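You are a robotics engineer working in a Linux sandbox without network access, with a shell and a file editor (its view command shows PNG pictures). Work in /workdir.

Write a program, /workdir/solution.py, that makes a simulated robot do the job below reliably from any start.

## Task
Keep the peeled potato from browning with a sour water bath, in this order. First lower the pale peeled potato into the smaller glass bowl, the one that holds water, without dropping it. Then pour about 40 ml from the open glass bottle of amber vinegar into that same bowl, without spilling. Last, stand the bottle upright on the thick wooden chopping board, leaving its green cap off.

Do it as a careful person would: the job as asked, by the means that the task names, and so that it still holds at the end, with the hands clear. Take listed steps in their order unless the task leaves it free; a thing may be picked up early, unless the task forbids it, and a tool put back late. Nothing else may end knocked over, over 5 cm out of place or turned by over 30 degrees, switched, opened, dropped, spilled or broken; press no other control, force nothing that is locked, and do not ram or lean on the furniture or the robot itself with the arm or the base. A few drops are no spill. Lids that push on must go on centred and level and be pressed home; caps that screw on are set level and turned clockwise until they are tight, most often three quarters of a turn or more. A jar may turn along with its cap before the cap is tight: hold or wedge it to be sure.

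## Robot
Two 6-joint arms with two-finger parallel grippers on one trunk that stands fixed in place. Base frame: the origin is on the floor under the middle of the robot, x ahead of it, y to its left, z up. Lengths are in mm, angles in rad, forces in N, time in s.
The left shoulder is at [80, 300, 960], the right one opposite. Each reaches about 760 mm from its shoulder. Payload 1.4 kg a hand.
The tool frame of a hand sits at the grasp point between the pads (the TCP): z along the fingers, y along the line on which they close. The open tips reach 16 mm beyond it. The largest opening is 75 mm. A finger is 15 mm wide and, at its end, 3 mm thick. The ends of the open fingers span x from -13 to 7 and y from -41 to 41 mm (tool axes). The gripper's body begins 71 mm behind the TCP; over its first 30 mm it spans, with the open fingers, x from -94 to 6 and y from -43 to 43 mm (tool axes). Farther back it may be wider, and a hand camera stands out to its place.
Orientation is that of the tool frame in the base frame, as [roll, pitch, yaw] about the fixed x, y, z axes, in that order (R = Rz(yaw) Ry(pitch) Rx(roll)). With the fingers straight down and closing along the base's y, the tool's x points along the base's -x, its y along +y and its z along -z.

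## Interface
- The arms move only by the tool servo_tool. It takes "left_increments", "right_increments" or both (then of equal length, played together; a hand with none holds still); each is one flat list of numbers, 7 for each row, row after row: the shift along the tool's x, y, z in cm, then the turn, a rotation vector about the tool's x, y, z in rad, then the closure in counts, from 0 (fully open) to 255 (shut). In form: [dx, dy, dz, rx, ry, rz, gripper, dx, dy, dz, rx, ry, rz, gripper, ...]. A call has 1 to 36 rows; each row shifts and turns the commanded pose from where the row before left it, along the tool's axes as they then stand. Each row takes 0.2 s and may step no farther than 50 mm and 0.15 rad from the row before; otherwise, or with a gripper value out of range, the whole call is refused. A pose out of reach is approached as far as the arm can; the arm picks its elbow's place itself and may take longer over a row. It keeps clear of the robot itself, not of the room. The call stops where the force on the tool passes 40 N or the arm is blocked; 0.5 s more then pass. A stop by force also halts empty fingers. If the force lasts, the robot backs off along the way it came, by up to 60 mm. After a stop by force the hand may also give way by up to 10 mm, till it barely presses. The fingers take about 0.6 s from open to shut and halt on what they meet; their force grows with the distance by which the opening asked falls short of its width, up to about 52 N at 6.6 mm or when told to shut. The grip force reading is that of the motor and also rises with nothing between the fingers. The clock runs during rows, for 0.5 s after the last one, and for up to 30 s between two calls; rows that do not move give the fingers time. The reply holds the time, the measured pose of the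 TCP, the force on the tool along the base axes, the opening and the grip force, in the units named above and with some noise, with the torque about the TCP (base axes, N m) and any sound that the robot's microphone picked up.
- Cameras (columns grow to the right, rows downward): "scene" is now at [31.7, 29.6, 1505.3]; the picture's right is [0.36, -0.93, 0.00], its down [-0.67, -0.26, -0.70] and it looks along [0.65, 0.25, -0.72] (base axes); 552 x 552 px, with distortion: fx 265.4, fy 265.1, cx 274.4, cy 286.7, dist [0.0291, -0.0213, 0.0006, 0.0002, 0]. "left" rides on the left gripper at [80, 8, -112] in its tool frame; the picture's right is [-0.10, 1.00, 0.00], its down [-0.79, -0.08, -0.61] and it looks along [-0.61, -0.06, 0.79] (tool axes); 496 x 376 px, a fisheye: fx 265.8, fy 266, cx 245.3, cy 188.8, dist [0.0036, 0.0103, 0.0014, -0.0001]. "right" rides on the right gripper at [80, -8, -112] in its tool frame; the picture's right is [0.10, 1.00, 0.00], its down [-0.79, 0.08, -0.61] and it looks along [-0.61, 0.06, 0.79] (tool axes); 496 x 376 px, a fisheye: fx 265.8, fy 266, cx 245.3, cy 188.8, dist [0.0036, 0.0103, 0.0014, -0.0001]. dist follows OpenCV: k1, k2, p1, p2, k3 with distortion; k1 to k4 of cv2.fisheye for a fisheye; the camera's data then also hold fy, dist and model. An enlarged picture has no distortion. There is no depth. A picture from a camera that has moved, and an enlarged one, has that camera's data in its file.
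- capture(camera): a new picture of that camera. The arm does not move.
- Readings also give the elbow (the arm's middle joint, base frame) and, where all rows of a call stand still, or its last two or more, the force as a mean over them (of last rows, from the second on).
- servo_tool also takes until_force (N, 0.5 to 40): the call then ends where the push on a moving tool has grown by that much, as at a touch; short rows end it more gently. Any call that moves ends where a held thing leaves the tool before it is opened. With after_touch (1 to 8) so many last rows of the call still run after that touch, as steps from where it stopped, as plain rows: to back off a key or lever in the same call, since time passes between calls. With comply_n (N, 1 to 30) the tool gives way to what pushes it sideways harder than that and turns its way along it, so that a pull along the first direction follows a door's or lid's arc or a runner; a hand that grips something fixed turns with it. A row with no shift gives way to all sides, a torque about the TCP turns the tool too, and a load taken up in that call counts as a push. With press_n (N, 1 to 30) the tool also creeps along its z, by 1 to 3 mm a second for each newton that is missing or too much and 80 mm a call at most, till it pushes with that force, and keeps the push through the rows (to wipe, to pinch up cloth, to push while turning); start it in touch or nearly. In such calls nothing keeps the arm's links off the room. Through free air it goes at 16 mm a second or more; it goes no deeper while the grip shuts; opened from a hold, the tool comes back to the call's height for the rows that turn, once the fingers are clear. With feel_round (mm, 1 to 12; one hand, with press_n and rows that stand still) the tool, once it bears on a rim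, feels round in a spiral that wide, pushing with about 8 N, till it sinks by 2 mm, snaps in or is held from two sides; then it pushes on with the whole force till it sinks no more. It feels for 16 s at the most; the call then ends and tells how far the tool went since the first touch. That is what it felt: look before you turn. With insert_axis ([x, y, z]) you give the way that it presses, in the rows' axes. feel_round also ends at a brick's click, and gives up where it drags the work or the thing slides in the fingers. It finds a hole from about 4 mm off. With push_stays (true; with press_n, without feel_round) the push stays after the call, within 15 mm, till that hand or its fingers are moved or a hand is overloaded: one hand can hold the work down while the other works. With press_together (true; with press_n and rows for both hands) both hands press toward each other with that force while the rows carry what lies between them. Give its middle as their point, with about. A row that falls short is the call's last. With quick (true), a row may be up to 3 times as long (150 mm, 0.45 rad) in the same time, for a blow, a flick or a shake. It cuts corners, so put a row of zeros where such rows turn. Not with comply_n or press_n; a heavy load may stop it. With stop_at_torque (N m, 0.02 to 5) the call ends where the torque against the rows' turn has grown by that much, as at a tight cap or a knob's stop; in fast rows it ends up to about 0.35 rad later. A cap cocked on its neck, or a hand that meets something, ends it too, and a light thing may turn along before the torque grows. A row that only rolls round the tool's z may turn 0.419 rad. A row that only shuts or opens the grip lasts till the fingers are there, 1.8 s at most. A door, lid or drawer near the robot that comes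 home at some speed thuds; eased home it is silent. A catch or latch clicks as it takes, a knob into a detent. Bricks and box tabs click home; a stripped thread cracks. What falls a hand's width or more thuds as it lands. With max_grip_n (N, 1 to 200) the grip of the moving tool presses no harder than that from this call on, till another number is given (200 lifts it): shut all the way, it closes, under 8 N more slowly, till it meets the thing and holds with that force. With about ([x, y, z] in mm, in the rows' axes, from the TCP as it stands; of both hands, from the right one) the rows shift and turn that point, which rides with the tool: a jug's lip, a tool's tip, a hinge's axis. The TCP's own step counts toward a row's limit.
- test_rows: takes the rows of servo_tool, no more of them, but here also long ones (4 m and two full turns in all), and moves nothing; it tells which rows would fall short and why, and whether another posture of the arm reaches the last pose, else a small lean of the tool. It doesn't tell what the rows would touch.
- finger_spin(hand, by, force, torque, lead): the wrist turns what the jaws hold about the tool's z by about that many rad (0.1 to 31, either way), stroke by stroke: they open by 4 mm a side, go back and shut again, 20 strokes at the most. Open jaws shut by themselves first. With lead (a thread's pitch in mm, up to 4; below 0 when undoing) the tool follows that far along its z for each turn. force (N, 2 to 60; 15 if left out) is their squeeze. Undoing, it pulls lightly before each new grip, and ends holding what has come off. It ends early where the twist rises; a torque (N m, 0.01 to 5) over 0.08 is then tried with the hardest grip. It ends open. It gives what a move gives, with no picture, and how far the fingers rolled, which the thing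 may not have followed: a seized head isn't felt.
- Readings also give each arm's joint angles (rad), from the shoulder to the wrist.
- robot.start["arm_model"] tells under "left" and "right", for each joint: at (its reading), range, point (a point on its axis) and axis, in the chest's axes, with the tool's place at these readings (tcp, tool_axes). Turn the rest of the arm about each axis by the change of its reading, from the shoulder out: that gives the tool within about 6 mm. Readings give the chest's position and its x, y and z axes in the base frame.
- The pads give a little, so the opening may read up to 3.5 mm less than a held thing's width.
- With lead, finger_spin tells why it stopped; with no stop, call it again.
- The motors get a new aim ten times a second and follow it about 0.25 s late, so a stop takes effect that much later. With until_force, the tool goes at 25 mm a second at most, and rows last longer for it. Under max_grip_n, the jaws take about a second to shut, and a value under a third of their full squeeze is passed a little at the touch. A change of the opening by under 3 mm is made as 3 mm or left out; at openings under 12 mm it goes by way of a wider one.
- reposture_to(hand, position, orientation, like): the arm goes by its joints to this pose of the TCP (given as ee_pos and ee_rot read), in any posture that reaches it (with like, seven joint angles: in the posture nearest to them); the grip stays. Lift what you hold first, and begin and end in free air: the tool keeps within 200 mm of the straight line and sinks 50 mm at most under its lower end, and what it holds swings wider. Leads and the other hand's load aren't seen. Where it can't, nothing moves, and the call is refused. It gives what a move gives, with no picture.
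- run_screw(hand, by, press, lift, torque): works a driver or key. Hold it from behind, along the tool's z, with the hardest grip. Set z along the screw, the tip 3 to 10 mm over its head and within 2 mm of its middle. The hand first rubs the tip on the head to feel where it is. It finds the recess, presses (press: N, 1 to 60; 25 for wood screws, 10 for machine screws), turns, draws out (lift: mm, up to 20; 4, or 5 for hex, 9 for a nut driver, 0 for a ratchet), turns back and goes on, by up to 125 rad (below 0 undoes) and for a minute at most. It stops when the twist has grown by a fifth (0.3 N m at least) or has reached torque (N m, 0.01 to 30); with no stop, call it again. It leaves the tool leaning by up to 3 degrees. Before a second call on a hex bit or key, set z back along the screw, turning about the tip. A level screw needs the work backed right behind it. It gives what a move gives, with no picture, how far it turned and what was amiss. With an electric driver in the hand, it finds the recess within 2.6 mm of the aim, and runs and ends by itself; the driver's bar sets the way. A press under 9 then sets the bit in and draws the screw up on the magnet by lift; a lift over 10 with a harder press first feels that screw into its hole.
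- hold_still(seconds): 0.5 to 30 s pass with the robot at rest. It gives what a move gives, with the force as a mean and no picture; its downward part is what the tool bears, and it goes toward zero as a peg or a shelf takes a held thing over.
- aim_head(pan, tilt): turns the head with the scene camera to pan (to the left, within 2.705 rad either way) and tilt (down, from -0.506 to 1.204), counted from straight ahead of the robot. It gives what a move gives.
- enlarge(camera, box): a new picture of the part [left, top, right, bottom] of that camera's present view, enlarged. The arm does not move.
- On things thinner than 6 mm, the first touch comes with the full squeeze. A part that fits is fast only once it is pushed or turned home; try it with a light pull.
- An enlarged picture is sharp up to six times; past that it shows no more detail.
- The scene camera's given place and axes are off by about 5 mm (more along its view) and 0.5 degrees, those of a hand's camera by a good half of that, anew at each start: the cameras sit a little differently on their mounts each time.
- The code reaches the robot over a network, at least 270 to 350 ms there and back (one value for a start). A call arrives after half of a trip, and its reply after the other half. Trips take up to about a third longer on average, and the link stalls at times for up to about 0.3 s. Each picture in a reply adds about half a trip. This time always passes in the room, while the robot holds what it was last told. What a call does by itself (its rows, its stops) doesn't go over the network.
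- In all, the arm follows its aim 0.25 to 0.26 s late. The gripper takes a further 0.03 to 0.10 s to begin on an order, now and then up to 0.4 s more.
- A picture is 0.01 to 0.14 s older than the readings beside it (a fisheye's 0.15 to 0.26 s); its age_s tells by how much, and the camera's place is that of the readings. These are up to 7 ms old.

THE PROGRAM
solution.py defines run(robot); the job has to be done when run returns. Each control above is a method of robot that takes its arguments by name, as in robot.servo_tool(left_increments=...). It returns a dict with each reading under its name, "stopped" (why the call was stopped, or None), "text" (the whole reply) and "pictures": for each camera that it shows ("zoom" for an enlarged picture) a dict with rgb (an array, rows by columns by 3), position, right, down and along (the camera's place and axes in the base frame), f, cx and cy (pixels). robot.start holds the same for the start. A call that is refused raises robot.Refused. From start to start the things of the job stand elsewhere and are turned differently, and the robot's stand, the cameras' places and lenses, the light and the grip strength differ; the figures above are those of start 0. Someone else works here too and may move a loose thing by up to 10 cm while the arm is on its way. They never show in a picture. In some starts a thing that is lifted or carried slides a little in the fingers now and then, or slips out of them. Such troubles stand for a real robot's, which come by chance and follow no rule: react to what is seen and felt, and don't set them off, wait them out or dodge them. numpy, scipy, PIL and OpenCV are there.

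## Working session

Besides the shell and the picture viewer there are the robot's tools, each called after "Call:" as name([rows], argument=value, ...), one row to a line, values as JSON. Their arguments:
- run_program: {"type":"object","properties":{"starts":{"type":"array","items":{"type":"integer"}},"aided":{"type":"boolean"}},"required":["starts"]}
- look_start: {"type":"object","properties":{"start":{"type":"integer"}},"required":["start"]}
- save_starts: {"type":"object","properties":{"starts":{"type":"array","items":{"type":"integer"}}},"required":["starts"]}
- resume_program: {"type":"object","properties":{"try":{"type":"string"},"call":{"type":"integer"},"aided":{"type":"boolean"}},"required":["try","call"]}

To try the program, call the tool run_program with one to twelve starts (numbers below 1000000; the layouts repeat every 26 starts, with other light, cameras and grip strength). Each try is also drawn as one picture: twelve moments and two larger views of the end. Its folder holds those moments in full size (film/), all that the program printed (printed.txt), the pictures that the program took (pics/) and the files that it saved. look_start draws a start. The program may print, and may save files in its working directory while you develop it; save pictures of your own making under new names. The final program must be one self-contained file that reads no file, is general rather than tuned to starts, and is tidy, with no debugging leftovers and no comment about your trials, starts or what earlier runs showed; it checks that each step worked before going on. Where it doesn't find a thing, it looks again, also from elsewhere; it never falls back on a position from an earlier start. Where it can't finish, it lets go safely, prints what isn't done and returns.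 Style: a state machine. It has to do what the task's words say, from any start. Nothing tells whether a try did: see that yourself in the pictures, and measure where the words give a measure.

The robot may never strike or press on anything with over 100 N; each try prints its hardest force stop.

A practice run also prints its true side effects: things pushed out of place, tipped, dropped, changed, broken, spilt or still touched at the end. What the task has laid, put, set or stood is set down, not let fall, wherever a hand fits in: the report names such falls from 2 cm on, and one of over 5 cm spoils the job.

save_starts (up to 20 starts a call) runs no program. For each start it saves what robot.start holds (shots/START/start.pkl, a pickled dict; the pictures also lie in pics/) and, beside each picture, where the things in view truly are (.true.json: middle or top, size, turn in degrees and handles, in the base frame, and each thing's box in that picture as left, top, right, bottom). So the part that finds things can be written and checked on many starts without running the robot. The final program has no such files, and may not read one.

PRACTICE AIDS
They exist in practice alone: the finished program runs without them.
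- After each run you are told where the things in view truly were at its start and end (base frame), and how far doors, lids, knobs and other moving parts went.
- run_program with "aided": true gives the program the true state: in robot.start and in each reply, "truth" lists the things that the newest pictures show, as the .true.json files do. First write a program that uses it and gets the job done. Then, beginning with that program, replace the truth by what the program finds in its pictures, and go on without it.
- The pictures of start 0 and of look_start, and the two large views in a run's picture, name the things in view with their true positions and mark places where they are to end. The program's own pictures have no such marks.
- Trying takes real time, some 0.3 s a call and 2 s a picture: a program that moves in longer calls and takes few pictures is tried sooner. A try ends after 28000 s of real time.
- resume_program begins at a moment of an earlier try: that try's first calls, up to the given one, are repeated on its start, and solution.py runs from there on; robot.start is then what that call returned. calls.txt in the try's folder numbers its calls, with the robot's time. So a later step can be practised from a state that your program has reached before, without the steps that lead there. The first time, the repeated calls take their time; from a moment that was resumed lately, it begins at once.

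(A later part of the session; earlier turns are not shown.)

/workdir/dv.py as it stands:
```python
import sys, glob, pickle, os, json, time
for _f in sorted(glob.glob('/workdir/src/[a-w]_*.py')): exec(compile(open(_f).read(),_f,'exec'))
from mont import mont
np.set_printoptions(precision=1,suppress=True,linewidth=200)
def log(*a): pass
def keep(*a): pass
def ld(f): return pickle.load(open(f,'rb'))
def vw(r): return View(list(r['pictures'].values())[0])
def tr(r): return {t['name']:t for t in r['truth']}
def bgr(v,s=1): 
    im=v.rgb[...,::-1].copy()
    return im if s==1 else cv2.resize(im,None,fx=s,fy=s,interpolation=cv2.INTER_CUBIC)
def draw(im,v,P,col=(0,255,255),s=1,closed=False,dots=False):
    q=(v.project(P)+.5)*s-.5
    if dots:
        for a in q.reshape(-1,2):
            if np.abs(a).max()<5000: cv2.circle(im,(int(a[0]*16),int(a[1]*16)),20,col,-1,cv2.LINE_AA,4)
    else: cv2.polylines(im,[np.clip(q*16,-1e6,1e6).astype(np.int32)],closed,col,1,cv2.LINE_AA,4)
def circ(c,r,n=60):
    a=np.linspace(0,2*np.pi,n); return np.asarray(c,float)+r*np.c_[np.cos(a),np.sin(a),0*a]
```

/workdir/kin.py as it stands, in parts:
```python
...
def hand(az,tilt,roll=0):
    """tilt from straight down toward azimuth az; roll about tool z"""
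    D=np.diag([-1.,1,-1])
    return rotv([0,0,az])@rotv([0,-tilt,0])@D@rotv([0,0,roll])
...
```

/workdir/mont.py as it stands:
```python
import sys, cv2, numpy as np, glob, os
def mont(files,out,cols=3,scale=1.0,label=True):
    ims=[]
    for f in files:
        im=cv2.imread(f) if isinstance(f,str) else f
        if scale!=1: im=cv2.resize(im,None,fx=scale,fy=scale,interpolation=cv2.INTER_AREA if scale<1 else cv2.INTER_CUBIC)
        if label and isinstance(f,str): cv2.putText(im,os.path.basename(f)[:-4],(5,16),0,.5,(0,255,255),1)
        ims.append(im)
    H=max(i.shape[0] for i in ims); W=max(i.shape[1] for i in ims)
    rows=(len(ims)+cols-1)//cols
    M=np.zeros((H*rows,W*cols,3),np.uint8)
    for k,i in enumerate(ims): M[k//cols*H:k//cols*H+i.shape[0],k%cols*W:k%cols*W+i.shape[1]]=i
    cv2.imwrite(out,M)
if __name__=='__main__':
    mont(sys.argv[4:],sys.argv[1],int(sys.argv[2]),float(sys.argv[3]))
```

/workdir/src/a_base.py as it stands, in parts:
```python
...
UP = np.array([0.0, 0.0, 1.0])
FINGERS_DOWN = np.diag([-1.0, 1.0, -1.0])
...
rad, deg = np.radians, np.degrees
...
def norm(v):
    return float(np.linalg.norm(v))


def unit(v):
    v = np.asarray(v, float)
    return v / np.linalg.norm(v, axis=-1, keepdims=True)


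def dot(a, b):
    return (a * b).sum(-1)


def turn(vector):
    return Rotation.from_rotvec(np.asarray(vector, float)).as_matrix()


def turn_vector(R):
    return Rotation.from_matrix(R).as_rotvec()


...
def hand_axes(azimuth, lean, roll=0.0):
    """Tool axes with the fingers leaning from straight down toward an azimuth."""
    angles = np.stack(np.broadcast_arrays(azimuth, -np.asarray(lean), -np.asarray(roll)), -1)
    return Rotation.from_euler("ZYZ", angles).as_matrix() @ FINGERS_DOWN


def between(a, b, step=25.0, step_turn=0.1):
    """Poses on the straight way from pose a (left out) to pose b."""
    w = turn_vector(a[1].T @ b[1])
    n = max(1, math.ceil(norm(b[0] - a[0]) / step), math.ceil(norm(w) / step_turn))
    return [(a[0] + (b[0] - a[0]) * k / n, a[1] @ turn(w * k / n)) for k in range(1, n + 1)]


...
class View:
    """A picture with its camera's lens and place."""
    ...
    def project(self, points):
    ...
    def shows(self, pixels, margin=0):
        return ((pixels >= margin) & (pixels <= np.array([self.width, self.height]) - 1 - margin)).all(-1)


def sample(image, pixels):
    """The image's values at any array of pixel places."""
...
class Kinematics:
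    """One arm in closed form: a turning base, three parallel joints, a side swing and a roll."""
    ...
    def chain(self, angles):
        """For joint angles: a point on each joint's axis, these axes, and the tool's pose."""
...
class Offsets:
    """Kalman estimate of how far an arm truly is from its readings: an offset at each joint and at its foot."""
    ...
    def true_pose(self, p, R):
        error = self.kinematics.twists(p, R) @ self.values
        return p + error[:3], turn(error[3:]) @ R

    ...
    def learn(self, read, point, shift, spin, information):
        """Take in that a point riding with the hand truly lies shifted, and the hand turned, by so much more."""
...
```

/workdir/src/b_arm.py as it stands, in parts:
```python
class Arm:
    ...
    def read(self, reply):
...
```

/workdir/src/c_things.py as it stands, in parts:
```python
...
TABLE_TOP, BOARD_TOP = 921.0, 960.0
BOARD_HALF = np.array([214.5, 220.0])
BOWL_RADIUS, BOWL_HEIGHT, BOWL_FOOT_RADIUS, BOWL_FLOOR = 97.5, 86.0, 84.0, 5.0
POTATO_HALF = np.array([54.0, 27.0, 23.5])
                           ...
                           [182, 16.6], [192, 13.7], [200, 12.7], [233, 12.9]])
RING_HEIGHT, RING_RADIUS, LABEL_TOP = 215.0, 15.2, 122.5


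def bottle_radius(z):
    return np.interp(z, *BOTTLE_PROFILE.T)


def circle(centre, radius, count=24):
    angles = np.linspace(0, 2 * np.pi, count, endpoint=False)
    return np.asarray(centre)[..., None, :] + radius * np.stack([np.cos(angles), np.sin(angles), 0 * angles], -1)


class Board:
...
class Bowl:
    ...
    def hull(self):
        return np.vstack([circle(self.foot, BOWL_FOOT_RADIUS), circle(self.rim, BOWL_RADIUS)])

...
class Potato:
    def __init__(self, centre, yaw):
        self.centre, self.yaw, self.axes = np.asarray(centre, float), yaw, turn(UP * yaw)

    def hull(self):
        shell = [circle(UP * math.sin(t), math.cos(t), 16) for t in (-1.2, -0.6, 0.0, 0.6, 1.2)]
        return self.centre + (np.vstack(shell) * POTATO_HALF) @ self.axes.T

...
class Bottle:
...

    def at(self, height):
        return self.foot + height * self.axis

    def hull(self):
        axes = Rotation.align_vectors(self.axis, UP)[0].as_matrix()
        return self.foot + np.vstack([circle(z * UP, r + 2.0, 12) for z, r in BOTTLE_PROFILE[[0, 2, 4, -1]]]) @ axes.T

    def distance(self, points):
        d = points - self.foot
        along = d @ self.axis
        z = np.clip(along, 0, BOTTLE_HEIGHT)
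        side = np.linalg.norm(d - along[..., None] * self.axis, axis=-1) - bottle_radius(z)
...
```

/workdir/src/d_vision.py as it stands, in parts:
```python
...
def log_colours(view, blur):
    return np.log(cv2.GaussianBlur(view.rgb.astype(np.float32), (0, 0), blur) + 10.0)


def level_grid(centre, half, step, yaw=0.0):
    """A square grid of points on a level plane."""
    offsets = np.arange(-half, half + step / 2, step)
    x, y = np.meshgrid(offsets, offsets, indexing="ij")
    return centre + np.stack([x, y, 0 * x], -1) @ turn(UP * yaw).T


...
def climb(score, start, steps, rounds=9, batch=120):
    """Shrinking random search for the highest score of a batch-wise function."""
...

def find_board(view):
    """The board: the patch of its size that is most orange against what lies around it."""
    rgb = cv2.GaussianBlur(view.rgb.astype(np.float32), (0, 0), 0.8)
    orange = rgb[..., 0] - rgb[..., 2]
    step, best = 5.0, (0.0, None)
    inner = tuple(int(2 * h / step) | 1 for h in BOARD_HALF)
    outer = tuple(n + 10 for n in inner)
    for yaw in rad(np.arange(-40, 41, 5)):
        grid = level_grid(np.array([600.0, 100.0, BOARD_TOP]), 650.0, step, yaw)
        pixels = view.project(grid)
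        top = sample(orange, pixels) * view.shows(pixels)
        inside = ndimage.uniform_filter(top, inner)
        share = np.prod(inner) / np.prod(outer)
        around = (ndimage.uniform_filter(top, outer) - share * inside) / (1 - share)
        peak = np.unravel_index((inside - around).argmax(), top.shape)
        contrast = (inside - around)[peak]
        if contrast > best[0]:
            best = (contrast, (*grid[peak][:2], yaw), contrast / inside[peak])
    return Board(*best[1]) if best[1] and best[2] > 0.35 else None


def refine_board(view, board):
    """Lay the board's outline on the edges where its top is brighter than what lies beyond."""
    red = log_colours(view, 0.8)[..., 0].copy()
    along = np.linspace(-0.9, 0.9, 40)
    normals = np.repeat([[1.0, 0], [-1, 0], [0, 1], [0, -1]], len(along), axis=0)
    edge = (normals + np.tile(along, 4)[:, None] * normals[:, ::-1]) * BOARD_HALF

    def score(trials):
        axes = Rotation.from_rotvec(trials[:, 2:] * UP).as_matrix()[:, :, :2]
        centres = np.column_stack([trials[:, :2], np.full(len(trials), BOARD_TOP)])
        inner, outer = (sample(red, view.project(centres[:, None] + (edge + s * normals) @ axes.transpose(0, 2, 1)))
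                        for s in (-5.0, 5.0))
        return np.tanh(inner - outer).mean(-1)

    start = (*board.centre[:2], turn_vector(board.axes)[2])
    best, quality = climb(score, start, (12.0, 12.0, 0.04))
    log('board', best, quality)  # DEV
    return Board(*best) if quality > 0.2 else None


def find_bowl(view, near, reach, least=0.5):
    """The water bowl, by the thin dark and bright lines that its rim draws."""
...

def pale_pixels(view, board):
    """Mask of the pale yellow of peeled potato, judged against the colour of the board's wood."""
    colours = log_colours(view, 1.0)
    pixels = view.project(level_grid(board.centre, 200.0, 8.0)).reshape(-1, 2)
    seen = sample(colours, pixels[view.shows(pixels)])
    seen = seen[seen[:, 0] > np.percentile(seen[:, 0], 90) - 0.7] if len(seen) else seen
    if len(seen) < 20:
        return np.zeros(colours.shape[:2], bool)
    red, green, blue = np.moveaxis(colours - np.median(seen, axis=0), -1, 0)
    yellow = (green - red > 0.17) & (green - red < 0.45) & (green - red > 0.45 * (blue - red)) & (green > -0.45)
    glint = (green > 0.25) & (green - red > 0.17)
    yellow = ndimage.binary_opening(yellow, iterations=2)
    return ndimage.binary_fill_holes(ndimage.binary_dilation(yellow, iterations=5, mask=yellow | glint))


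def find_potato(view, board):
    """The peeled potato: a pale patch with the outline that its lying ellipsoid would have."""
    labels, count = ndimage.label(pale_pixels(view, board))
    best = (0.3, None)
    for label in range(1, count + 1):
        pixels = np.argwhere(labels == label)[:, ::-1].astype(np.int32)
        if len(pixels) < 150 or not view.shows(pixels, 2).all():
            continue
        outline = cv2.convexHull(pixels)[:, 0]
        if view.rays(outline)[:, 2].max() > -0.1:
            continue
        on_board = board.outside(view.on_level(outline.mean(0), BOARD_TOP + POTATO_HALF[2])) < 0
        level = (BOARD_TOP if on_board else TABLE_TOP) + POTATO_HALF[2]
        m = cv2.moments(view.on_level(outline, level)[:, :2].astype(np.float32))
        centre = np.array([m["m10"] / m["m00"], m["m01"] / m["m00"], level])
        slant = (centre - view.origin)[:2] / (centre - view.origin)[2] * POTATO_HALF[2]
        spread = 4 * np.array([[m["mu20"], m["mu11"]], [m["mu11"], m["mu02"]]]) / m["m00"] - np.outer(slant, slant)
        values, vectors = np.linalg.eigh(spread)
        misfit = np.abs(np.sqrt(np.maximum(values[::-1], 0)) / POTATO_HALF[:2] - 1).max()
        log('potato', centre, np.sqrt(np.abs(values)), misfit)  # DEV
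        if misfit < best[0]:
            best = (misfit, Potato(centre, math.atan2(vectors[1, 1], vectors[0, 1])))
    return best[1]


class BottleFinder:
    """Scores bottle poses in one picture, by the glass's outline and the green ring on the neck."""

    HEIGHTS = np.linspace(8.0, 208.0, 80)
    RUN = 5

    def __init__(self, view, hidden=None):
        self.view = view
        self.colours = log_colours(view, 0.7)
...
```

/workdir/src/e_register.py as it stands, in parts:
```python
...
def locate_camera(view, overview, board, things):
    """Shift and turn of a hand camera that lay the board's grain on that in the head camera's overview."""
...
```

```bash
cd /workdir; cat > src/f_plan.py <<'E'


# ---------------------------------------------------------------- planning

class Scene:
    """What is known of the table."""

    def __init__(self):
        self.board = self.bowl = self.potato = self.bottle = None

    def things(self):
        return [thing for thing in (self.bowl, self.potato, self.bottle) if thing]

    def distance(self, points, but=None):
        """Distance to the table, to the things on it, and to its ends, where the other kitchenware stands."""
        ahead, left = np.moveaxis(((points - self.board.centre) @ self.board.axes)[..., :2], -1, 0)
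        table = np.maximum(points[..., 2] - TABLE_TOP, -BOARD_HALF[0] - 40.0 - ahead)
        between_ends = np.minimum(BOARD_HALF[1] + 40.0 - left, points[..., 1] + 460.0)
        ends = np.maximum.reduce([between_ends, points[..., 2] - TABLE_TOP - 160.0, 330.0 - points[..., 0]])
        others = [thing.distance(points) for thing in self.things() + [self.board] if thing is not but]
        return np.minimum.reduce([table, ends] + others)


def hand_balls(opening):
    """Balls (x, y, z, radius; tool axes) that hold the fingers, the gripper's body and the camera."""
    h = opening / 2
    side = np.array([[4, h + 1, 14, 4], [-5, h + 1, 14, 4], [0, h + 5, -15, 9], [-22, h + 5, -15, 9],
                     [-4, h + 11, -58, 18], [-40, h + 11, -58, 18], [-75, h + 11, -60, 18],
                     [-4, 31, -84, 21], [-44, 31, -84, 21], [-84, 31, -84, 21], [83, 6, -122, 24]], float)
    middle = [[-44, 0, -115, 38], [-44, 0, -150, 38], [10, 0, -122, 16], [45, 0, -122, 16]]
    return np.vstack([side, side * [1, -1, 1, 1], middle])


def over(value, allowed):
    return np.maximum(value - allowed, 0.0)


class Planner:
    """Searches poses and routes for one arm that keep within its joints' travel and clear of the scene."""

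    UNFIT = 100.0

    def __init__(self, offsets, scene):
        self.offsets, self.kinematics, self.scene = offsets, offsets.kinematics, scene

    def angles(self, p, R):
        return self.kinematics.angles(p - self.offsets.values[6:], R)

    def clearance(self, angles, balls, but=None):
        """The least gap between the scene and the arm with the balls that ride on its hand."""
        joints, axes, (p, R) = self.kinematics.chain(angles)
        elbow, knuckle, wrist = (joints[..., k, :] for k in (2, 3, 4))
        arm = np.stack([elbow, (elbow + knuckle) / 2, (elbow + 3 * knuckle) / 4, knuckle, wrist,
                        wrist + 65.0 * axes[..., 4, :]], -2)
        points = np.concatenate([p[..., None, :] + balls[:, :3] @ np.swapaxes(R, -1, -2), arm], -2)
        radii = np.append(balls[:, 3], [50.0, 45.0, 45.0, 52.0, 45.0, 45.0])
        gaps = (self.scene.distance(points + self.offsets.values[6:], but) - radii).min(-1)
        return np.minimum(gaps, p[..., 0] - 215.0)

    def strain(self, poses, balls, but=None, gap=12.0):
        """Cost of batches of poses: it grows near the joints' ends and under the wanted gap."""
        angles = np.stack([self.angles(*pose) for pose in poses])
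        room, clear = self.offsets.room(angles).min(0), self.clearance(angles, balls, but).min(0)
        return (3.0 * (over(0.2, room) / 0.16) ** 2 + 3.0 * (over(gap, clear) / gap) ** 2
                + self.UNFIT * ((room < 0.04) | (clear < 0.0)))

    def search(self, cost, bounds):
        """The parameters within bounds that cost least, and that cost; None where nothing fits."""
        low, high = np.array(bounds, float).T
        trials = np.random.default_rng(0).uniform(low, high, (2000, len(low)))
        found = [climb(lambda t: -cost(np.clip(t, low, high)), start, (high - low) / 10, 8, 60)
                 for start in trials[np.argsort(cost(trials))[:3]]]
        best, score = max(found, key=lambda f: f[1])
        log('plan', np.round(np.clip(best, low, high), 2).tolist(), -score)  # DEV
        return (np.clip(best, low, high), -score) if -score < self.UNFIT else None

    def route(self, start, goal, balls, but=None, upright=None):
        """Poses from start to goal by the joints, bending round what is in the way; None if there is no way."""
        a, b = self.angles(*start), self.angles(*goal)
        t = np.linspace(0, 1, 25)[:, None]
        bumps = np.hstack([4 * t * (1 - t) ** 3 * 2.37, 4 * t ** 3 * (1 - t) * 2.37])
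        ends = np.stack([a, b])
        wanted = np.interp(t[:, 0], [0, 0.3, 0.7, 1], np.insert(np.minimum(self.clearance(ends, balls, but), 25.0), 1, [25, 25]))
        least_room = min(0.04, self.offsets.room(ends).min())

        def paths(bends):
            return a + (b - a) * t + bumps @ bends.reshape(-1, 2, 6)

        def cost(bends):
            path = paths(bends)
            clear = self.clearance(path, balls, but)
            total = (over(wanted, clear) ** 2).mean(-1) / 10.0 + 4.0 * (bends ** 2).sum(-1)
            total += self.UNFIT * (clear < np.minimum(wanted - 2.0, 4.0)).any(-1)
            total += 2000.0 * over(least_room, self.offsets.room(path)).max(-1)
            if upright is not None:
                total += 500.0 * over(0.9, (self.kinematics.chain(path)[2][1] @ upright)[..., 2]).max(-1)
            return total

        bends = np.zeros(12)
        for spread in (0.12, 0.25, 0.5):
            if cost(bends[None])[0] > (0.3 if spread < 0.2 else 20.0):
                bends = climb(lambda trials: -cost(trials), bends, np.full(12, spread), 8, 60)[0]
        log('route', cost(bends[None])[0], np.abs(bends).max())  # DEV
        if cost(bends[None])[0] >= self.UNFIT:
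            return None
        p, R = self.kinematics.chain(paths(bends)[0])[2]
        return list(zip(p[1:-1] + self.offsets.values[6:], R[1:-1])) + [goal]

    def potato_grasp(self):
        """A grasp across the potato's long axis, and its cost."""
        potato = self.scene.potato

        def grasp(trials):
            side, skew, pitch, tilt, short = trials.T
            R = euler_axes(potato.yaw + np.pi * (side > 0) + skew, pitch, tilt)
            return potato.centre - short[..., None] * R[..., 2], R

        def cost(trials):
            p, R = grasp(trials)
            near = self.strain([(p, R)], hand_balls(75.0), potato, 5.0)
            far = self.strain([(p - POTATO_STANDOFF * R[..., 2], R), (p + 50.0 * UP, R)], hand_balls(75.0), potato)
            return near + far / 2 + ((trials[:, 1:] / [0.15, 0.7, 0.3, 8.0]) ** 2).sum(-1)

        found = self.search(cost, [(-1, 1), (-0.45, 0.45), (-1.2, 1.2), (-0.6, 0.6), (-3, 9)])
        return found and (grasp(found[0]), found[1])

    def potato_release(self, held, opening):
        """The pose that lays the held potato (given in tool axes) on the bowl's floor."""
        def release(trials):
            R = euler_axes(*trials.T[:3])
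            axes = R @ held.axes
            height = BOWL_FLOOR + np.linalg.norm(axes[..., 2, :] * POTATO_HALF, axis=-1)
            centre = self.scene.bowl.foot + np.stack([trials[..., 3], trials[..., 4], height], -1)
            return centre - R @ held.centre, R

        def cost(trials):
            p, R = release(trials)
            slope = (R @ held.axes)[:, 2, 0]
            balls = hand_balls(opening)
            lying = self.strain([(p, R), (p + 30.0 * UP, R)], balls + [0, 0, 0, 2.0], self.scene.potato, 10.0)
            above = self.strain([(p + POTATO_LIFT * UP, R)], balls, self.scene.potato)
            return lying + above / 2 + (slope / 0.25) ** 2 + (trials[:, 3:] ** 2).sum(-1) / 14.0 ** 2

        found = self.search(cost, [(-np.pi, np.pi), (-1.1, 1.1), (-0.8, 0.8), (-16, 16), (-16, 16)])
        return found and release(found[0])

    def bottle_grasp(self):
        """A grasp on the bottle's body from the side, and its cost."""
        bottle = self.scene.bottle
        way = bottle.foot - self.kinematics.base

        def grasp(trials):
            aside, lean, height = trials.T
            R = hand_axes(math.atan2(way[1], way[0]) + aside, lean)
            return bottle.foot + height[..., None] * UP + BOTTLE_DEPTH * R[..., 2], R

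        def cost(trials):
            p, R = grasp(trials)
            back = unit(R[..., 2] * [-1, -1, 0])
            poses = [(p, R), (p + 60.0 * back, R), (p + BOTTLE_STANDOFF * back + 15.0 * UP, R), (p + 60.0 * UP, R)]
            usual = (((trials - [0.0, rad(67.0), 98.0]) / [0.5, 0.06, 6.0]) ** 2).sum(-1)
            return self.strain(poses, hand_balls(75.0), bottle, 20.0) + usual

        found = self.search(cost, [(-1.2, 1.2), (rad(60.0), rad(74.0)), (90.0, 112.0)])
        return found and (grasp(found[0]), found[1])
E
python3 - <<'E'
s=open('/workdir/src/a_base.py').read()
s=s.replace('''def between(a''','''def euler_axes(yaw, pitch, tilt):
    """Tool axes turned from fingers-down: closing line tilted, then pitched about it, then yawed."""
    return Rotation.from_euler("ZYX", np.stack([yaw, pitch, tilt], -1)).as_matrix() @ FINGERS_DOWN


def between(a''')
open('/workdir/src/a_base.py','w').write(s)
s=open('/workdir/src/c_things.py').read()
s=s.replace("RING_HEIGHT, RING_RADIUS, LABEL_TOP = 215.0, 15.2, 122.5\n","RING_HEIGHT, RING_RADIUS, LABEL_TOP = 215.0, 15.2, 122.5\nPOTATO_STANDOFF, POTATO_LIFT, BOTTLE_STANDOFF, BOTTLE_DEPTH = 70.0, 100.0, 115.0, 5.0\n")
s=s.replace('''    def __init__(self, centre, yaw):
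        self.centre, self.yaw, self.axes = np.asarray(centre, float), yaw, turn(UP * yaw)
''','''    def __init__(self, centre, axes):
        self.centre, self.axes = np.asarray(centre, float), axes
        self.yaw = math.atan2(axes[1, 0], axes[0, 0])

    def moved(self, p, R):
        return Potato(p + R @ self.centre, R @ self.axes)

    def balls(self):
        return np.array([[*(self.centre + s * self.axes[:, 0]), 28.0] for s in (-27.0, 0.0, 27.0)])
''')
s=s.replace('''    def at(self, height):
        return self.foot + height * self.axis
''','''    def at(self, height):
        return self.foot + height * self.axis

    def moved(self, p, R):
        return Bottle(p + R @ self.foot, R @ self.axis)

    def balls(self):
        rim = self.hull()[:12:2]
        body = [[*self.at(z), bottle_radius(z) + 2.0] for z in (35.0, 60.0, 85.0, 110.0, 130.0, 155.0, 175.0, 195.0, 220.0)]
        return np.vstack([np.column_stack([rim, np.zeros(len(rim))]), body])
''')
open('/workdir/src/c_things.py','w').write(s)
s=open('/workdir/src/a_base.py').read()
s=s.replace('''def between(a''','''def inverse(p, R):
    return -R.T @ p, R.T


def between(a''')
open('/workdir/src/a_base.py','w').write(s)
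s=open('/workdir/src/d_vision.py').read()
s=s.replace("Potato(centre, math.atan2(vectors[1, 1], vectors[0, 1]))","Potato(centre, turn(UP * math.atan2(vectors[1, 1], vectors[0, 1])))")
open('/workdir/src/d_vision.py','w').write(s)
E
cat > t11.py <<'E'
from dv import *
import dv
LAY=ld('layouts.pkl'); S=ld('shots/0/start.pkl')
def scene(s):
    T=LAY[s]; sc=Scene(); sc.board=Board(*T['chopping board']['centre'][:2],0); sc.bowl=Bowl([*T['glass water bowl']['centre'][:2],960]); tp=T['peeled potato']
    sc.potato=Potato(tp['centre'],turn(UP*rad(tp['yaw']))); sc.bottle=Bottle([*T['vinegar bottle']['centre'][:2],921]); return sc
def planner(sc,side): return Planner(Offsets(Kinematics(S['arm_model'][side],np.array(S['chest position']))),sc)
if __name__=='__main__':
  for s in range(26):
    sc=scene(s); out=[]; t0=time.time()
    for side in ('left','right'):
        L=[]; dv.log=lambda *a:L.append(a)
        P=planner(sc,side); g=P.potato_grasp()
        o='%s g(%3d %3d %3d %d) %5.1f'%(side[0],*deg(L[0][1][1:4]),L[0][1][4],L[0][2])
        if g:
            held=sc.potato.moved(*inverse(*g[0])); r=P.potato_release(held,70.); o+=' r(%3d %3d %3d %3d) %5.1f'%(*deg(L[1][1][1:3]),*L[1][1][3:],L[1][2])
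        else: o+=' '*25
        keepp=sc.potato; sc.potato=None; b=P.bottle_grasp(); sc.potato=keepp
        o+=' b(%3d %d %3d) %5.1f'%(*deg(L[-1][1][:2]),L[-1][1][2],L[-1][2]); out.append(o)
    print('%2d'%s,' | '.join(out),'%.1f'%(time.time()-t0))
E
python3 t11.py
```

```text
 0 l g(  0 -29   3 2)   0.7 r(-32   4  -7   1)   0.5 b( 13 67  98)   0.2 | r g(  2 -53  13 3)   2.7 r( 45 -45 -16   0) 244.7 b(  0 67  97)   0.0 1.4
 1 l g(  0 -42  -2 0)   1.2 r(-41  18   4   9)   2.9 b(  0 73  98) 154.1 | r g(  0 -37   4 0)   1.0 r(-63  45  -1 -16) 206.9 b(  0 67  97)   0.0 1.3
 2 l g(  1 -46   4 1)   1.5 r(-42  12   0  12)   2.0 b(  9 67  98)   0.1 | r g(  3 -53  12 3)   2.8 r( 45 -45 -16 -16) 236.6 b(  0 67  97)   0.0 1.3
 3 l g(  1 -35   9 3)   1.8 r(-33  -5  -6  -1)   0.3 b(  8 73  91) 148.8 | r g( -1 -58  -9 0)   2.5 r( 45 -45 -15 -10) 252.4 b(  0 67  97)   0.0 1.4
 4 l g( -1 -42  -4 0)   1.2 r(-42   7   0   7)   1.6 b(  6 73  90) 245.7 | r g(  0 -46   2 0)   1.4 r( 38 -45 -16 -16) 244.8 b(  0 73  91) 132.1 1.2
 5 l g( -1 -49  -5 0)   1.6 r(-42  12  -1  13)   2.3 b( 12 67  98)   0.2 | r g(  4 -55   8 0)   2.5 r( 41 -45 -13 -16) 239.7 b(  0 67  97)   0.0 1.1
 6 l g(  0 -45   3 0)   1.3 r(-42   7   0   7)   1.6 b( 14 67  98)   0.3 | r g(  1 -53   6 4)   2.3 r( 47 -45 -16 -16) 238.0 b(  0 67  97)   0.0 1.2
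 7 l g(  1 -29   3 2)   0.7 r(-44  -5  -2  -5)   2.5 b( 12 73  93) 142.6 | r g( -1 -51  -5 0)   1.8 r( 43 -45 -11  -7) 250.3 b(  0 67  97)   0.0 1.1
 8 l g(  2 -46   6 1)   1.7 r(-42   9  -2  10)   1.7 b(  2 67  98)   0.0 | r g( 15 -58  32 8)  10.9 r( 40 -45 -15 -11) 272.8 b(  0 67  97)   0.0 1.4
 9 l g(  0 -40  -2 0)   1.0 r(-42  10   0  11)   1.9 b(  0 73  95) 210.2 | r g(  0 -52   5 0)   1.8 r( 38 -45 -16 -16) 243.5 b(  0 73  90) 136.9 1.3
10 l g( 13 -41  17 8)   6.0 r(-43  12   8   8)   1.9 b(  5 73  90) 212.5 | r g( -1 -55  -8 0)   2.2 r( 43 -45 -10  -8) 251.0 b(  0 71  96)   2.3 1.3
11 l g(  2 -55   4 7)   3.3 r(-45  12   9  10)   2.6 b(  0 73  97) 158.7 | r g(  1 -53  16 5)   3.3 r(-59 -45  -6 -16) 197.3 b(  0 67  97)   0.0 1.3
12 l g( -9 -65 -32 4)   8.0 r(-45  -7   5  -7)   2.3 b(  0 73  91)   8.1 | r g( -1 -62  -9 0)   2.8 r( 44 -45 -13 -16) 274.8 b(  0 67  97)   0.0 1.2
13 l g(  0 -24   1 0)   0.4 r(-44  -2  -1  -3)   3.0 b( 12 70  97)   1.3 | r g( -1 -49  -6 1)   1.7 r( 46 -45  -7  -8) 251.6 b(  0 67  97)   0.0 1.2
14 l g(  0 -41  -1 0)   1.1 r(-41  11  -1  12)   2.1 b( 12 67  98)   0.2 | r g(  0 -49   4 0)   1.6 r( 39 -45 -16 -16) 244.4 b(  0 67  97)   0.0 1.2
15 l g(  0 -42  -4 1)   1.3 r(-42  11   0  12)   1.9 b(  0 73  96) 182.8 | r g(  0 -45   1 0)   1.3 r( 39 -45 -16 -16) 245.4 b(  0 73  91) 129.9 1.2
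16 l g(  0 -42  -2 0)   1.2 r(-44 -14  -2 -14)  71.5 b(  9 67  98)   0.1 | r g(  8 -59  26 8)   6.8 r( 52  45 -11 -10) 324.6 b(  0 67  97)   0.0 1.1
17 l g( -1 -39  -2 0)   1.0 r(-36   4  -4   9)   1.0 b(  7 73  93) 152.1 | r g(  0 -50   1 0)   1.6 r( 41 -45 -12 -13) 248.8 b(  0 73  95)   4.8 1.2
18 l g(  3 -42   8 3)   1.7 r(-34  -9  -2  -7)   0.8 b( 25 66  98)   0.9 | r g(  7 -53  20 9)   5.4 r( 41 -45 -16 -16) 225.6 b(  0 67  97)   0.0 1.1
19 l g( -6 -55  13 5)  69.4 r(-45   6   4   5)   1.8 b(  9 73  96)   7.4 | r g(  9 -61  28 6)   6.9 r( 38 -45 -16 -15) 228.5 b(  0 67  97)   0.0 1.1
20 l g(  0  -1 -14 8)   2.2 r(-46   6   1   4)   8.4 b(  9 67  97)   0.2 | r g(  0 -40  -1 0)   1.0 r( 39 -45 -16 -16) 246.6 b(  0 67  97)   0.0 1.1
21 l g(  0 -21   5 0)   0.4 r(-44  -2  -2  -2)   3.6 b( 21 68  97)   0.8 | r g(  0 -41  -7 0)   1.3 r( 43 -45 -11  -8) 251.1 b(  0 67  97)   0.0 1.2
22 l g(  0 -32   0 0)   0.7 r(-35   5  -3  10)   1.0 b( 16 67  98)   0.3 | r g(  5 -52  20 6)   4.6 r(-57  45   5 -16) 199.8 b(  0 67  97)   0.0 1.1
23 l g(  0 -22   0 0)   0.3 r(-32   5  -7   0)   1.1 b( 22 67  98)   0.6 | r g(  1 -45  10 0)   1.7 r( 46 -45 -16 -11) 246.2 b(  0 67  97)   0.0 1.1
24 l g(  0 -24  -1 0)   0.4 r(-42  -5  -3  -5)   2.7 b(  3 67  98)   0.0 | r g(  0 -42   3 1)   1.2 r( 44 -45 -13 -15) 272.2 b(  0 67  97)   0.0 1.1
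25 l g(  0 -37  -2 0)   0.9 r(-36   5  -2  11)   1.0 b( 11 67  98)   0.2 | r g(  5 -54  -1 0)   2.6 r( 45 -45 -15  -5) 248.2 b(  0 67  97)   0.0 1.2
```

```bash
cd /workdir; python3 - <<'E'
s=open('src/d_vision.py').read()
i=s.index("def find_board"); j=s.index("def refine_board")
s=s[:i]+'''def find_board(view):
    """The board: the patch of its size that is most orange against what lies around it."""
    rgb = cv2.GaussianBlur(view.rgb.astype(np.float32), (0, 0), 0.8)
    orange = rgb[..., 0] - rgb[..., 2]
    step, best = 5.0, (0.0, None)
    inner = tuple(int(2 * h / step) | 1 for h in BOARD_HALF)
    outer = tuple(n + 10 for n in inner)
    share = np.prod(inner) / np.prod(outer)
    for yaw in rad(np.arange(-30, 31, 5)):
        grid = level_grid(np.array([600.0, 100.0, BOARD_TOP]), 650.0, step, yaw)
        pixels = view.project(grid)
        top = sample(orange, pixels)
        inside = ndimage.uniform_filter(top, inner)
        around = (ndimage.uniform_filter(top, outer) - share * inside) / (1 - share)
        in_view = ndimage.uniform_filter(view.shows(pixels).astype(np.float32), outer, mode="constant") > 0.97
        peak = np.unravel_index(((inside - around) * in_view).argmax(), top.shape)
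        contrast = (inside - around)[peak] * in_view[peak]
        if contrast > best[0]:
            best = (contrast, (*grid[peak][:2], yaw), contrast / inside[peak])
    log('find board', best)  # DEV
    return Board(*best[1]) if best[1] and best[2] > 0.25 else None


'''+s[j:]
i=s.index("def pale_pixels"); j=s.index("class BottleFinder")
s=s[:i]+'''def paleness(view, board):
    """For each pixel, how far its colour leans from the board's wood toward the yellow of peeled potato."""
    colours = log_colours(view, 1.0)
    pixels = view.project(level_grid(board.centre, 200.0, 8.0)).reshape(-1, 2)
    wood = sample(colours, pixels[view.shows(pixels)]) if view.shows(pixels).sum() > 40 else colours.reshape(-1, 3)
    wood = np.median(wood[wood[:, 0] > np.percentile(wood[:, 0], 90) - 0.7], axis=0)
    red, green, blue = np.moveaxis(colours - wood, -1, 0)
    pale = (green - red) - 0.25 * (blue - red)
    return np.where((green > -1.0) & (green - red < 0.5), pale, 0.0).astype(np.float32)


class PotatoFinder:
    """Scores poses of the lying potato in one picture, by how pale its outline's inside is against the outside."""

    ANGLES = np.linspace(0, 2 * np.pi, 48, endpoint=False)

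    def __init__(self, view, board, hidden=None):
        self.view, self.board = view, board
        self.colours = log_colours(view, 0.8)
        self.pale = np.clip(paleness(view, board), 0.0, 0.14) / 0.14
        self.free = np.ones(self.pale.shape, np.float32) if hidden is None else (~hidden).astype(np.float32)

    def outline(self, centres, axes, sizes):
        """Points (size, pose, angle) where the line of sight grazes the potato, grown about its middle."""
        eye = np.einsum("nji,nj->ni", axes, self.view.origin - centres) / POTATO_HALF
        square = dot(eye, eye)[:, None]
        u = unit(np.cross(eye, [1.0, 0.013, 0.007]))
        v = unit(np.cross(eye, u))
        around = np.cos(self.ANGLES)[:, None] * u[:, None] + np.sin(self.ANGLES)[:, None] * v[:, None]
        ball = (eye / square)[:, None] + np.sqrt(np.maximum(1 - 1 / square, 0))[:, None] * around
        return centres[:, None] + np.multiply.outer(sizes, (ball * POTATO_HALF) @ axes.transpose(0, 2, 1))

    def lying(self, trials):
        centres = np.column_stack([trials[:, :2], np.zeros(len(trials))])
        centres[:, 2] = np.where(self.board.outside(centres) < 0, BOARD_TOP, TABLE_TOP) + POTATO_HALF[2]
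        return centres, turn(trials[:, 2:] * UP)

    def score(self, centres, axes):
        pixels = self.view.project(self.outline(centres, axes, np.array([0.3, 0.65, 0.9, 1.1, 1.3])))
        usable = sample(self.free, pixels) * self.view.shows(pixels, 1)
        pale = sample(self.pale, pixels)
        inside = (pale[:3] * usable[:3]).sum((0, 2)) / (usable[:3].sum((0, 2)) + 6.0)
        outside = (pale[3:] * usable[3:]).sum((0, 2)) / (usable[3:].sum((0, 2)) + 1.0)
        step = sample(self.colours, pixels[2]) - sample(self.colours, pixels[3])
        both = usable[2] * usable[3]
        edge = (np.tanh(np.linalg.norm(step, axis=-1) / 0.4) * both).sum(-1) / (both.sum(-1) + 2.0)
        return (inside - outside) * np.minimum(both.mean(-1) / 0.6, 1.0), edge

    def search(self, near, reach):
        """The potato within reach of a place, and how clearly it shows."""
        def merit(trials):
            contrast, edge = self.score(*self.lying(trials))
            return contrast * (0.5 + edge)

        places = level_grid(near, reach, 6.0).reshape(-1, 3)
        middles = self.view.project(self.lying(places)[0])
        pale = sample(cv2.GaussianBlur(self.pale * self.free, (0, 0), 4.0), middles) * self.view.shows(middles)
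        places = places[np.argsort(-pale)[:900]]
        trials = np.vstack([places * [1, 1, 0] + yaw * UP for yaw in np.arange(6) * np.pi / 6])
        best = climb(merit, trials[merit(trials).argmax()], (4.0, 4.0, 0.2), 8, 60)[0]
        centres, axes = self.lying(best[None])
        contrast, edge = self.score(centres, axes)
        log('potato', best, contrast[0], edge[0])  # DEV
        return Potato(centres[0], axes[0]), float(contrast[0])


'''+s[j:]
open('src/d_vision.py','w').write(s)
E
cat > t5.py <<'E'
from dv import *
import dv
ims=[]
for f in sorted(glob.glob('runs/005_start*/data.pkl')):
    D=ld(f); T=tr(D['start']); t0=time.time()
    L=[]; dv.log=lambda *a:L.append(a)
    b0=find_board(vw(D['scene'])); v=vw(D['board']); b=refine_board(v,b0); t1=time.time()
    bowl=find_bowl(v,b.centre,140); t2=time.time(); PF=PotatoFinder(v,b); p,q=PF.search(b.centre,320)
    tb=np.array(T['chopping board']['centre'])
    m=vw(D['mat']); F=BottleFinder(m); bo,rs,os_=F.search(level_grid(np.array([580,-100,TABLE_TOP]),260,2.).reshape(-1,3)); t3=time.time()
    tp=T['peeled potato']
    print(f[14:-9].ljust(3),'board %.2f'%L[0][1][2],(b0.centre-tb)[:2],(b.centre-tb)[:2],'%.1f %.2f'%(deg(turn_vector(b.axes)[2]),L[1][2]),'bowl',(bowl.foot-T['glass water bowl']['centre'])[:2],'%.2f %.2f'%L[2][2:],
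      'pot',(p.centre-tp['centre'])[:2],round((deg(p.yaw)-tp['yaw']+90)%180-90),'%.2f %.2f'%L[3][2:],'bot',(bo.at(117)-T['vinegar bottle']['centre']),'%.2f %.2f'%(rs,os_),'t %.1f %.1f %.1f'%(t1-t0,t2-t1,t3-t2))
    im=bgr(v,2); draw(im,v,PF.outline(p.centre[None],p.axes[None],np.array([1.]))[0,0],(255,0,0),2,dots=True); u,w=(v.project(p.centre)*2).astype(int); ims.append(im[w-110:w+110,max(u-110,0):u+110])
mont(ims,'dbg/a.png',6,1)
E
python3 t5.py
```

```text
0   board 0.51 [-10.   2.] [-17.3  -3.7] 0.6 0.51 bowl [-12.2  -8.3] 0.72 0.13 pot [-8.7 -2.2] -1 0.76 0.92 bot [-2.7  0.5 -1. ] 0.53 0.77 t 0.1 0.8 1.1
1   board 0.39 [-10.   7.] [-5.1 -0.7] -0.1 0.54 bowl [-4.5  1.3] 0.85 0.13 pot [-6.8 -2.9] 1 0.79 0.94 bot [ 1.2 -5.   0.4] 0.78 0.74 t 0.2 0.7 1.0
10  board 0.36 [5. 7.] [5.  2.8] -0.4 0.44 bowl [6.1 5.2] 0.85 0.13 pot [3.  1.5] -4 0.68 0.89 bot [10.7 -3.2 -0.7] 0.76 0.70 t 0.2 0.7 1.0
11  board 0.45 [-15.  12.] [-12.    4.9] 0.1 0.48 bowl [-11.1   4.9] 0.88 0.16 pot [-8.9  6.8] -1 0.68 0.89 bot [-13.8   8.3  -1.4] 0.80 0.67 t 0.2 0.6 1.0
12  board 0.40 [5. 2.] [ 7.  -3.6] 0.1 0.51 bowl [7.2 1.9] 0.88 0.14 pot [ 6.6 -0.6] -3 0.71 0.88 bot [11.7 -5.1  0.6] 0.72 0.87 t 0.2 0.7 1.2
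3   board 0.52 [-15.   2.] [-21.7  -9.7] 0.3 0.48 bowl [-10.6  -5.8] 0.77 0.13 pot [-8.3 -7.8] 2 0.71 0.86 bot [-13.7  -1.3  -0.7] 0.58 0.70 t 0.2 0.7 1.0
4   board 0.42 [0. 2.] [ 3.7 -5. ] 0.3 0.56 bowl [ 4.9 -2.9] 0.90 0.14 pot [ 4.3 -3. ] -2 0.73 0.90 bot [10.7 -5.4 -0.5] 0.79 0.69 t 0.2 0.6 1.1
5   board 0.43 [-10.   7.] [-7.6 -5.4] -0.0 0.51 bowl [-8.  -5.8] 0.87 0.14 pot [-6.8 -1.8] -4 0.68 0.90 bot [-7.6 -0.8  0.3] 0.71 0.78 t 0.2 0.6 0.9
6   board 0.39 [0. 2.] [ 3.5 -7.2] -0.4 0.56 bowl [ 2.1 -4.4] 0.89 0.14 pot [ 3.7 -4.7] -2 0.76 0.90 bot [ 2.2 -6.3  0.6] 0.70 0.80 t 0.1 0.6 1.1
7   board 0.41 [0. 2.] [ 0.4 -3.4] -0.5 0.56 bowl [-0.9 -0.7] 0.85 0.12 pot [ 1.4 -4. ] -1 0.75 0.89 bot [ 3.  -4.5  0.2] 0.71 0.67 t 0.2 0.7 1.1
8   board 0.40 [0. 7.] [ 1.3 -1.1] 0.4 0.56 bowl [-0.1  2.5] 0.86 0.12 pot [0.3 1.1] 1 0.68 0.89 bot [1.9 0.3 0.7] 0.63 0.71 t 0.2 0.7 1.0
9   board 0.43 [-5.  2.] [-1.5 -5. ] 0.9 0.57 bowl [-3.7 -2.2] 0.90 0.15 pot [ 3.6 -1.8] -2 0.79 0.93 bot [-0.7  0.2  1. ] 0.80 0.73 t 0.1 0.5 0.8
```

View /workdir/dbg/a.png

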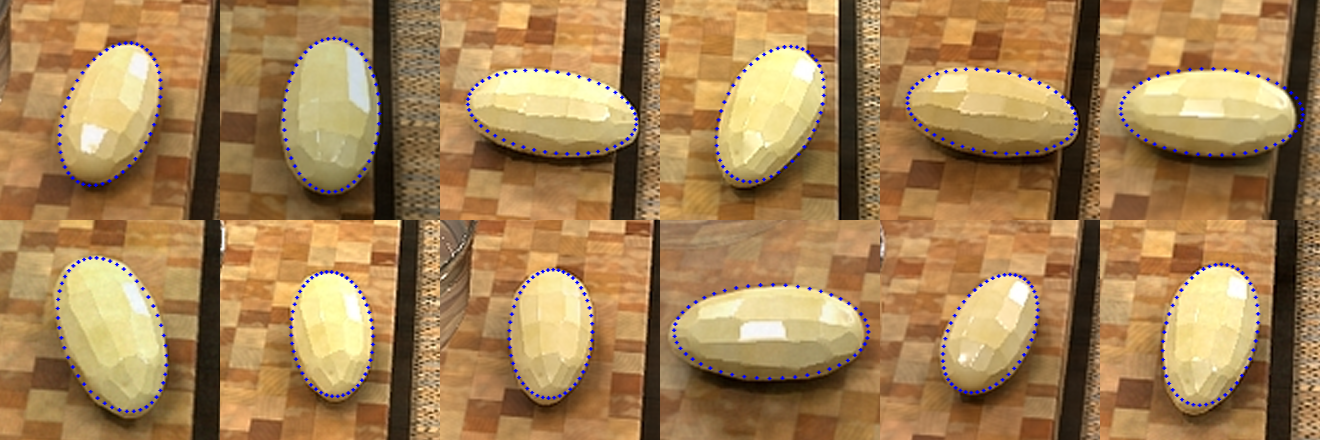

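```bash
cd /workdir; cat > t12.py <<'E'
from dv import *
import dv
ims=[]
def pose(r,side='left'):
    v0=View(S['pictures'][side]); R0=Rotation.from_euler('xyz',S[side+'_ee_rot']).as_matrix(); p0=np.array(S[side+'_ee_pos']); v=vw(r)
    M=v.axes@v0.axes.T; return v.origin+M@(p0-v0.origin),M@R0
def corrected(r,O):
    rd=pose(r); t=O.true_pose(*rd); return vw(r).moved(rd[0],t[0]-rd[0],turn_vector(t[1]@rd[1].T))
for s in (0,12,2):
    S=ld(f'shots/{s}/start.pkl'); K=Kinematics(S['arm_model']['left'],np.array(S['chest position'])); O=Offsets(K)
    r=ld(glob.glob(f'runs/006_start{s}/k003*')[0]); sv=vw(r); r1=ld(glob.glob(f'runs/006_start{s}/k001*')[0]); T=tr(r1)
    board=refine_board(sv,Board(*T['chopping board']['centre'][:2],0)); bowl=find_bowl(sv,board.centre,60); pot,q=PotatoFinder(sv,board).search(board.centre,300)
    for f in sorted(glob.glob(f'runs/006_start{s}/k*_hand.pkl')):
        hr=ld(f); v=corrected(hr,O); out=locate_camera(v,sv,board,[bowl,pot]); O.learn(pose(hr),v.origin,*out); v=corrected(hr,O)
        L=[]; dv.log=lambda *a:L.append(a)
        PF=PotatoFinder(v,board); p,q=PF.search(pot.centre,120); b=find_bowl(v,bowl.foot,120,0)
        print(s,p.centre-pot.centre,round((deg(p.yaw-pot.yaw)+90)%180-90),'%.2f %.2f'%L[0][2:],'bowl',b.foot-bowl.foot,'%.2f %.2f'%L[1][2:])
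        im=bgr(v); draw(im,v,PF.outline(p.centre[None],p.axes[None],np.array([1.]))[0,0],(255,0,0),dots=True);  draw(im,v,PF.outline(pot.centre[None],pot.axes[None],np.array([1.]))[0,0],(0,255,0),closed=True); draw(im,v,circle(bowl.rim,BOWL_RADIUS,40),dots=True); draw(im,v,circle(bowl.foot,BOWL_FOOT_RADIUS,40),(0,0,255),dots=True); ims.append(im)
mont(ims,'dbg/b.png',3,1)
E
python3 t12.py
```

```text
0 [-2.3 -0.1  0. ] -1 0.48 0.68 bowl [1.7 1.5 0. ] 0.41 0.11
0 [ 1.7 -1.7  0. ] -3 0.48 0.74 bowl [0.3 5.8 0. ] 0.53 0.12
0 [ 0.5 -0.3  0. ] 1 0.58 0.88 bowl [0.5 1.3 0. ] 0.60 0.13
12 [ 5.4 -3.7  0. ] -8 0.47 0.75 bowl [  3.6 -37.3   0. ] 0.35 0.11
12 [-0.5 -0.6  0. ] 0 0.62 0.76 bowl [-0.8 -2.5  0. ] 0.49 0.12
12 [16.3 20.   0. ] 70 0.47 0.74 bowl [-1.7  2.   0. ] 0.57 0.13
2 [3.6 0.3 0. ] -6 0.42 0.77 bowl [-1.2 -0.2  0. ] 0.33 0.06
2 [0.1 0.9 0. ] -2 0.54 0.85 bowl [-0.5  1.6  0. ] 0.53 0.10
2 [  8.1 101.1   0. ] 9 0.15 0.36 bowl [ 0.9 -1.3  0. ] 0.59 0.09
```

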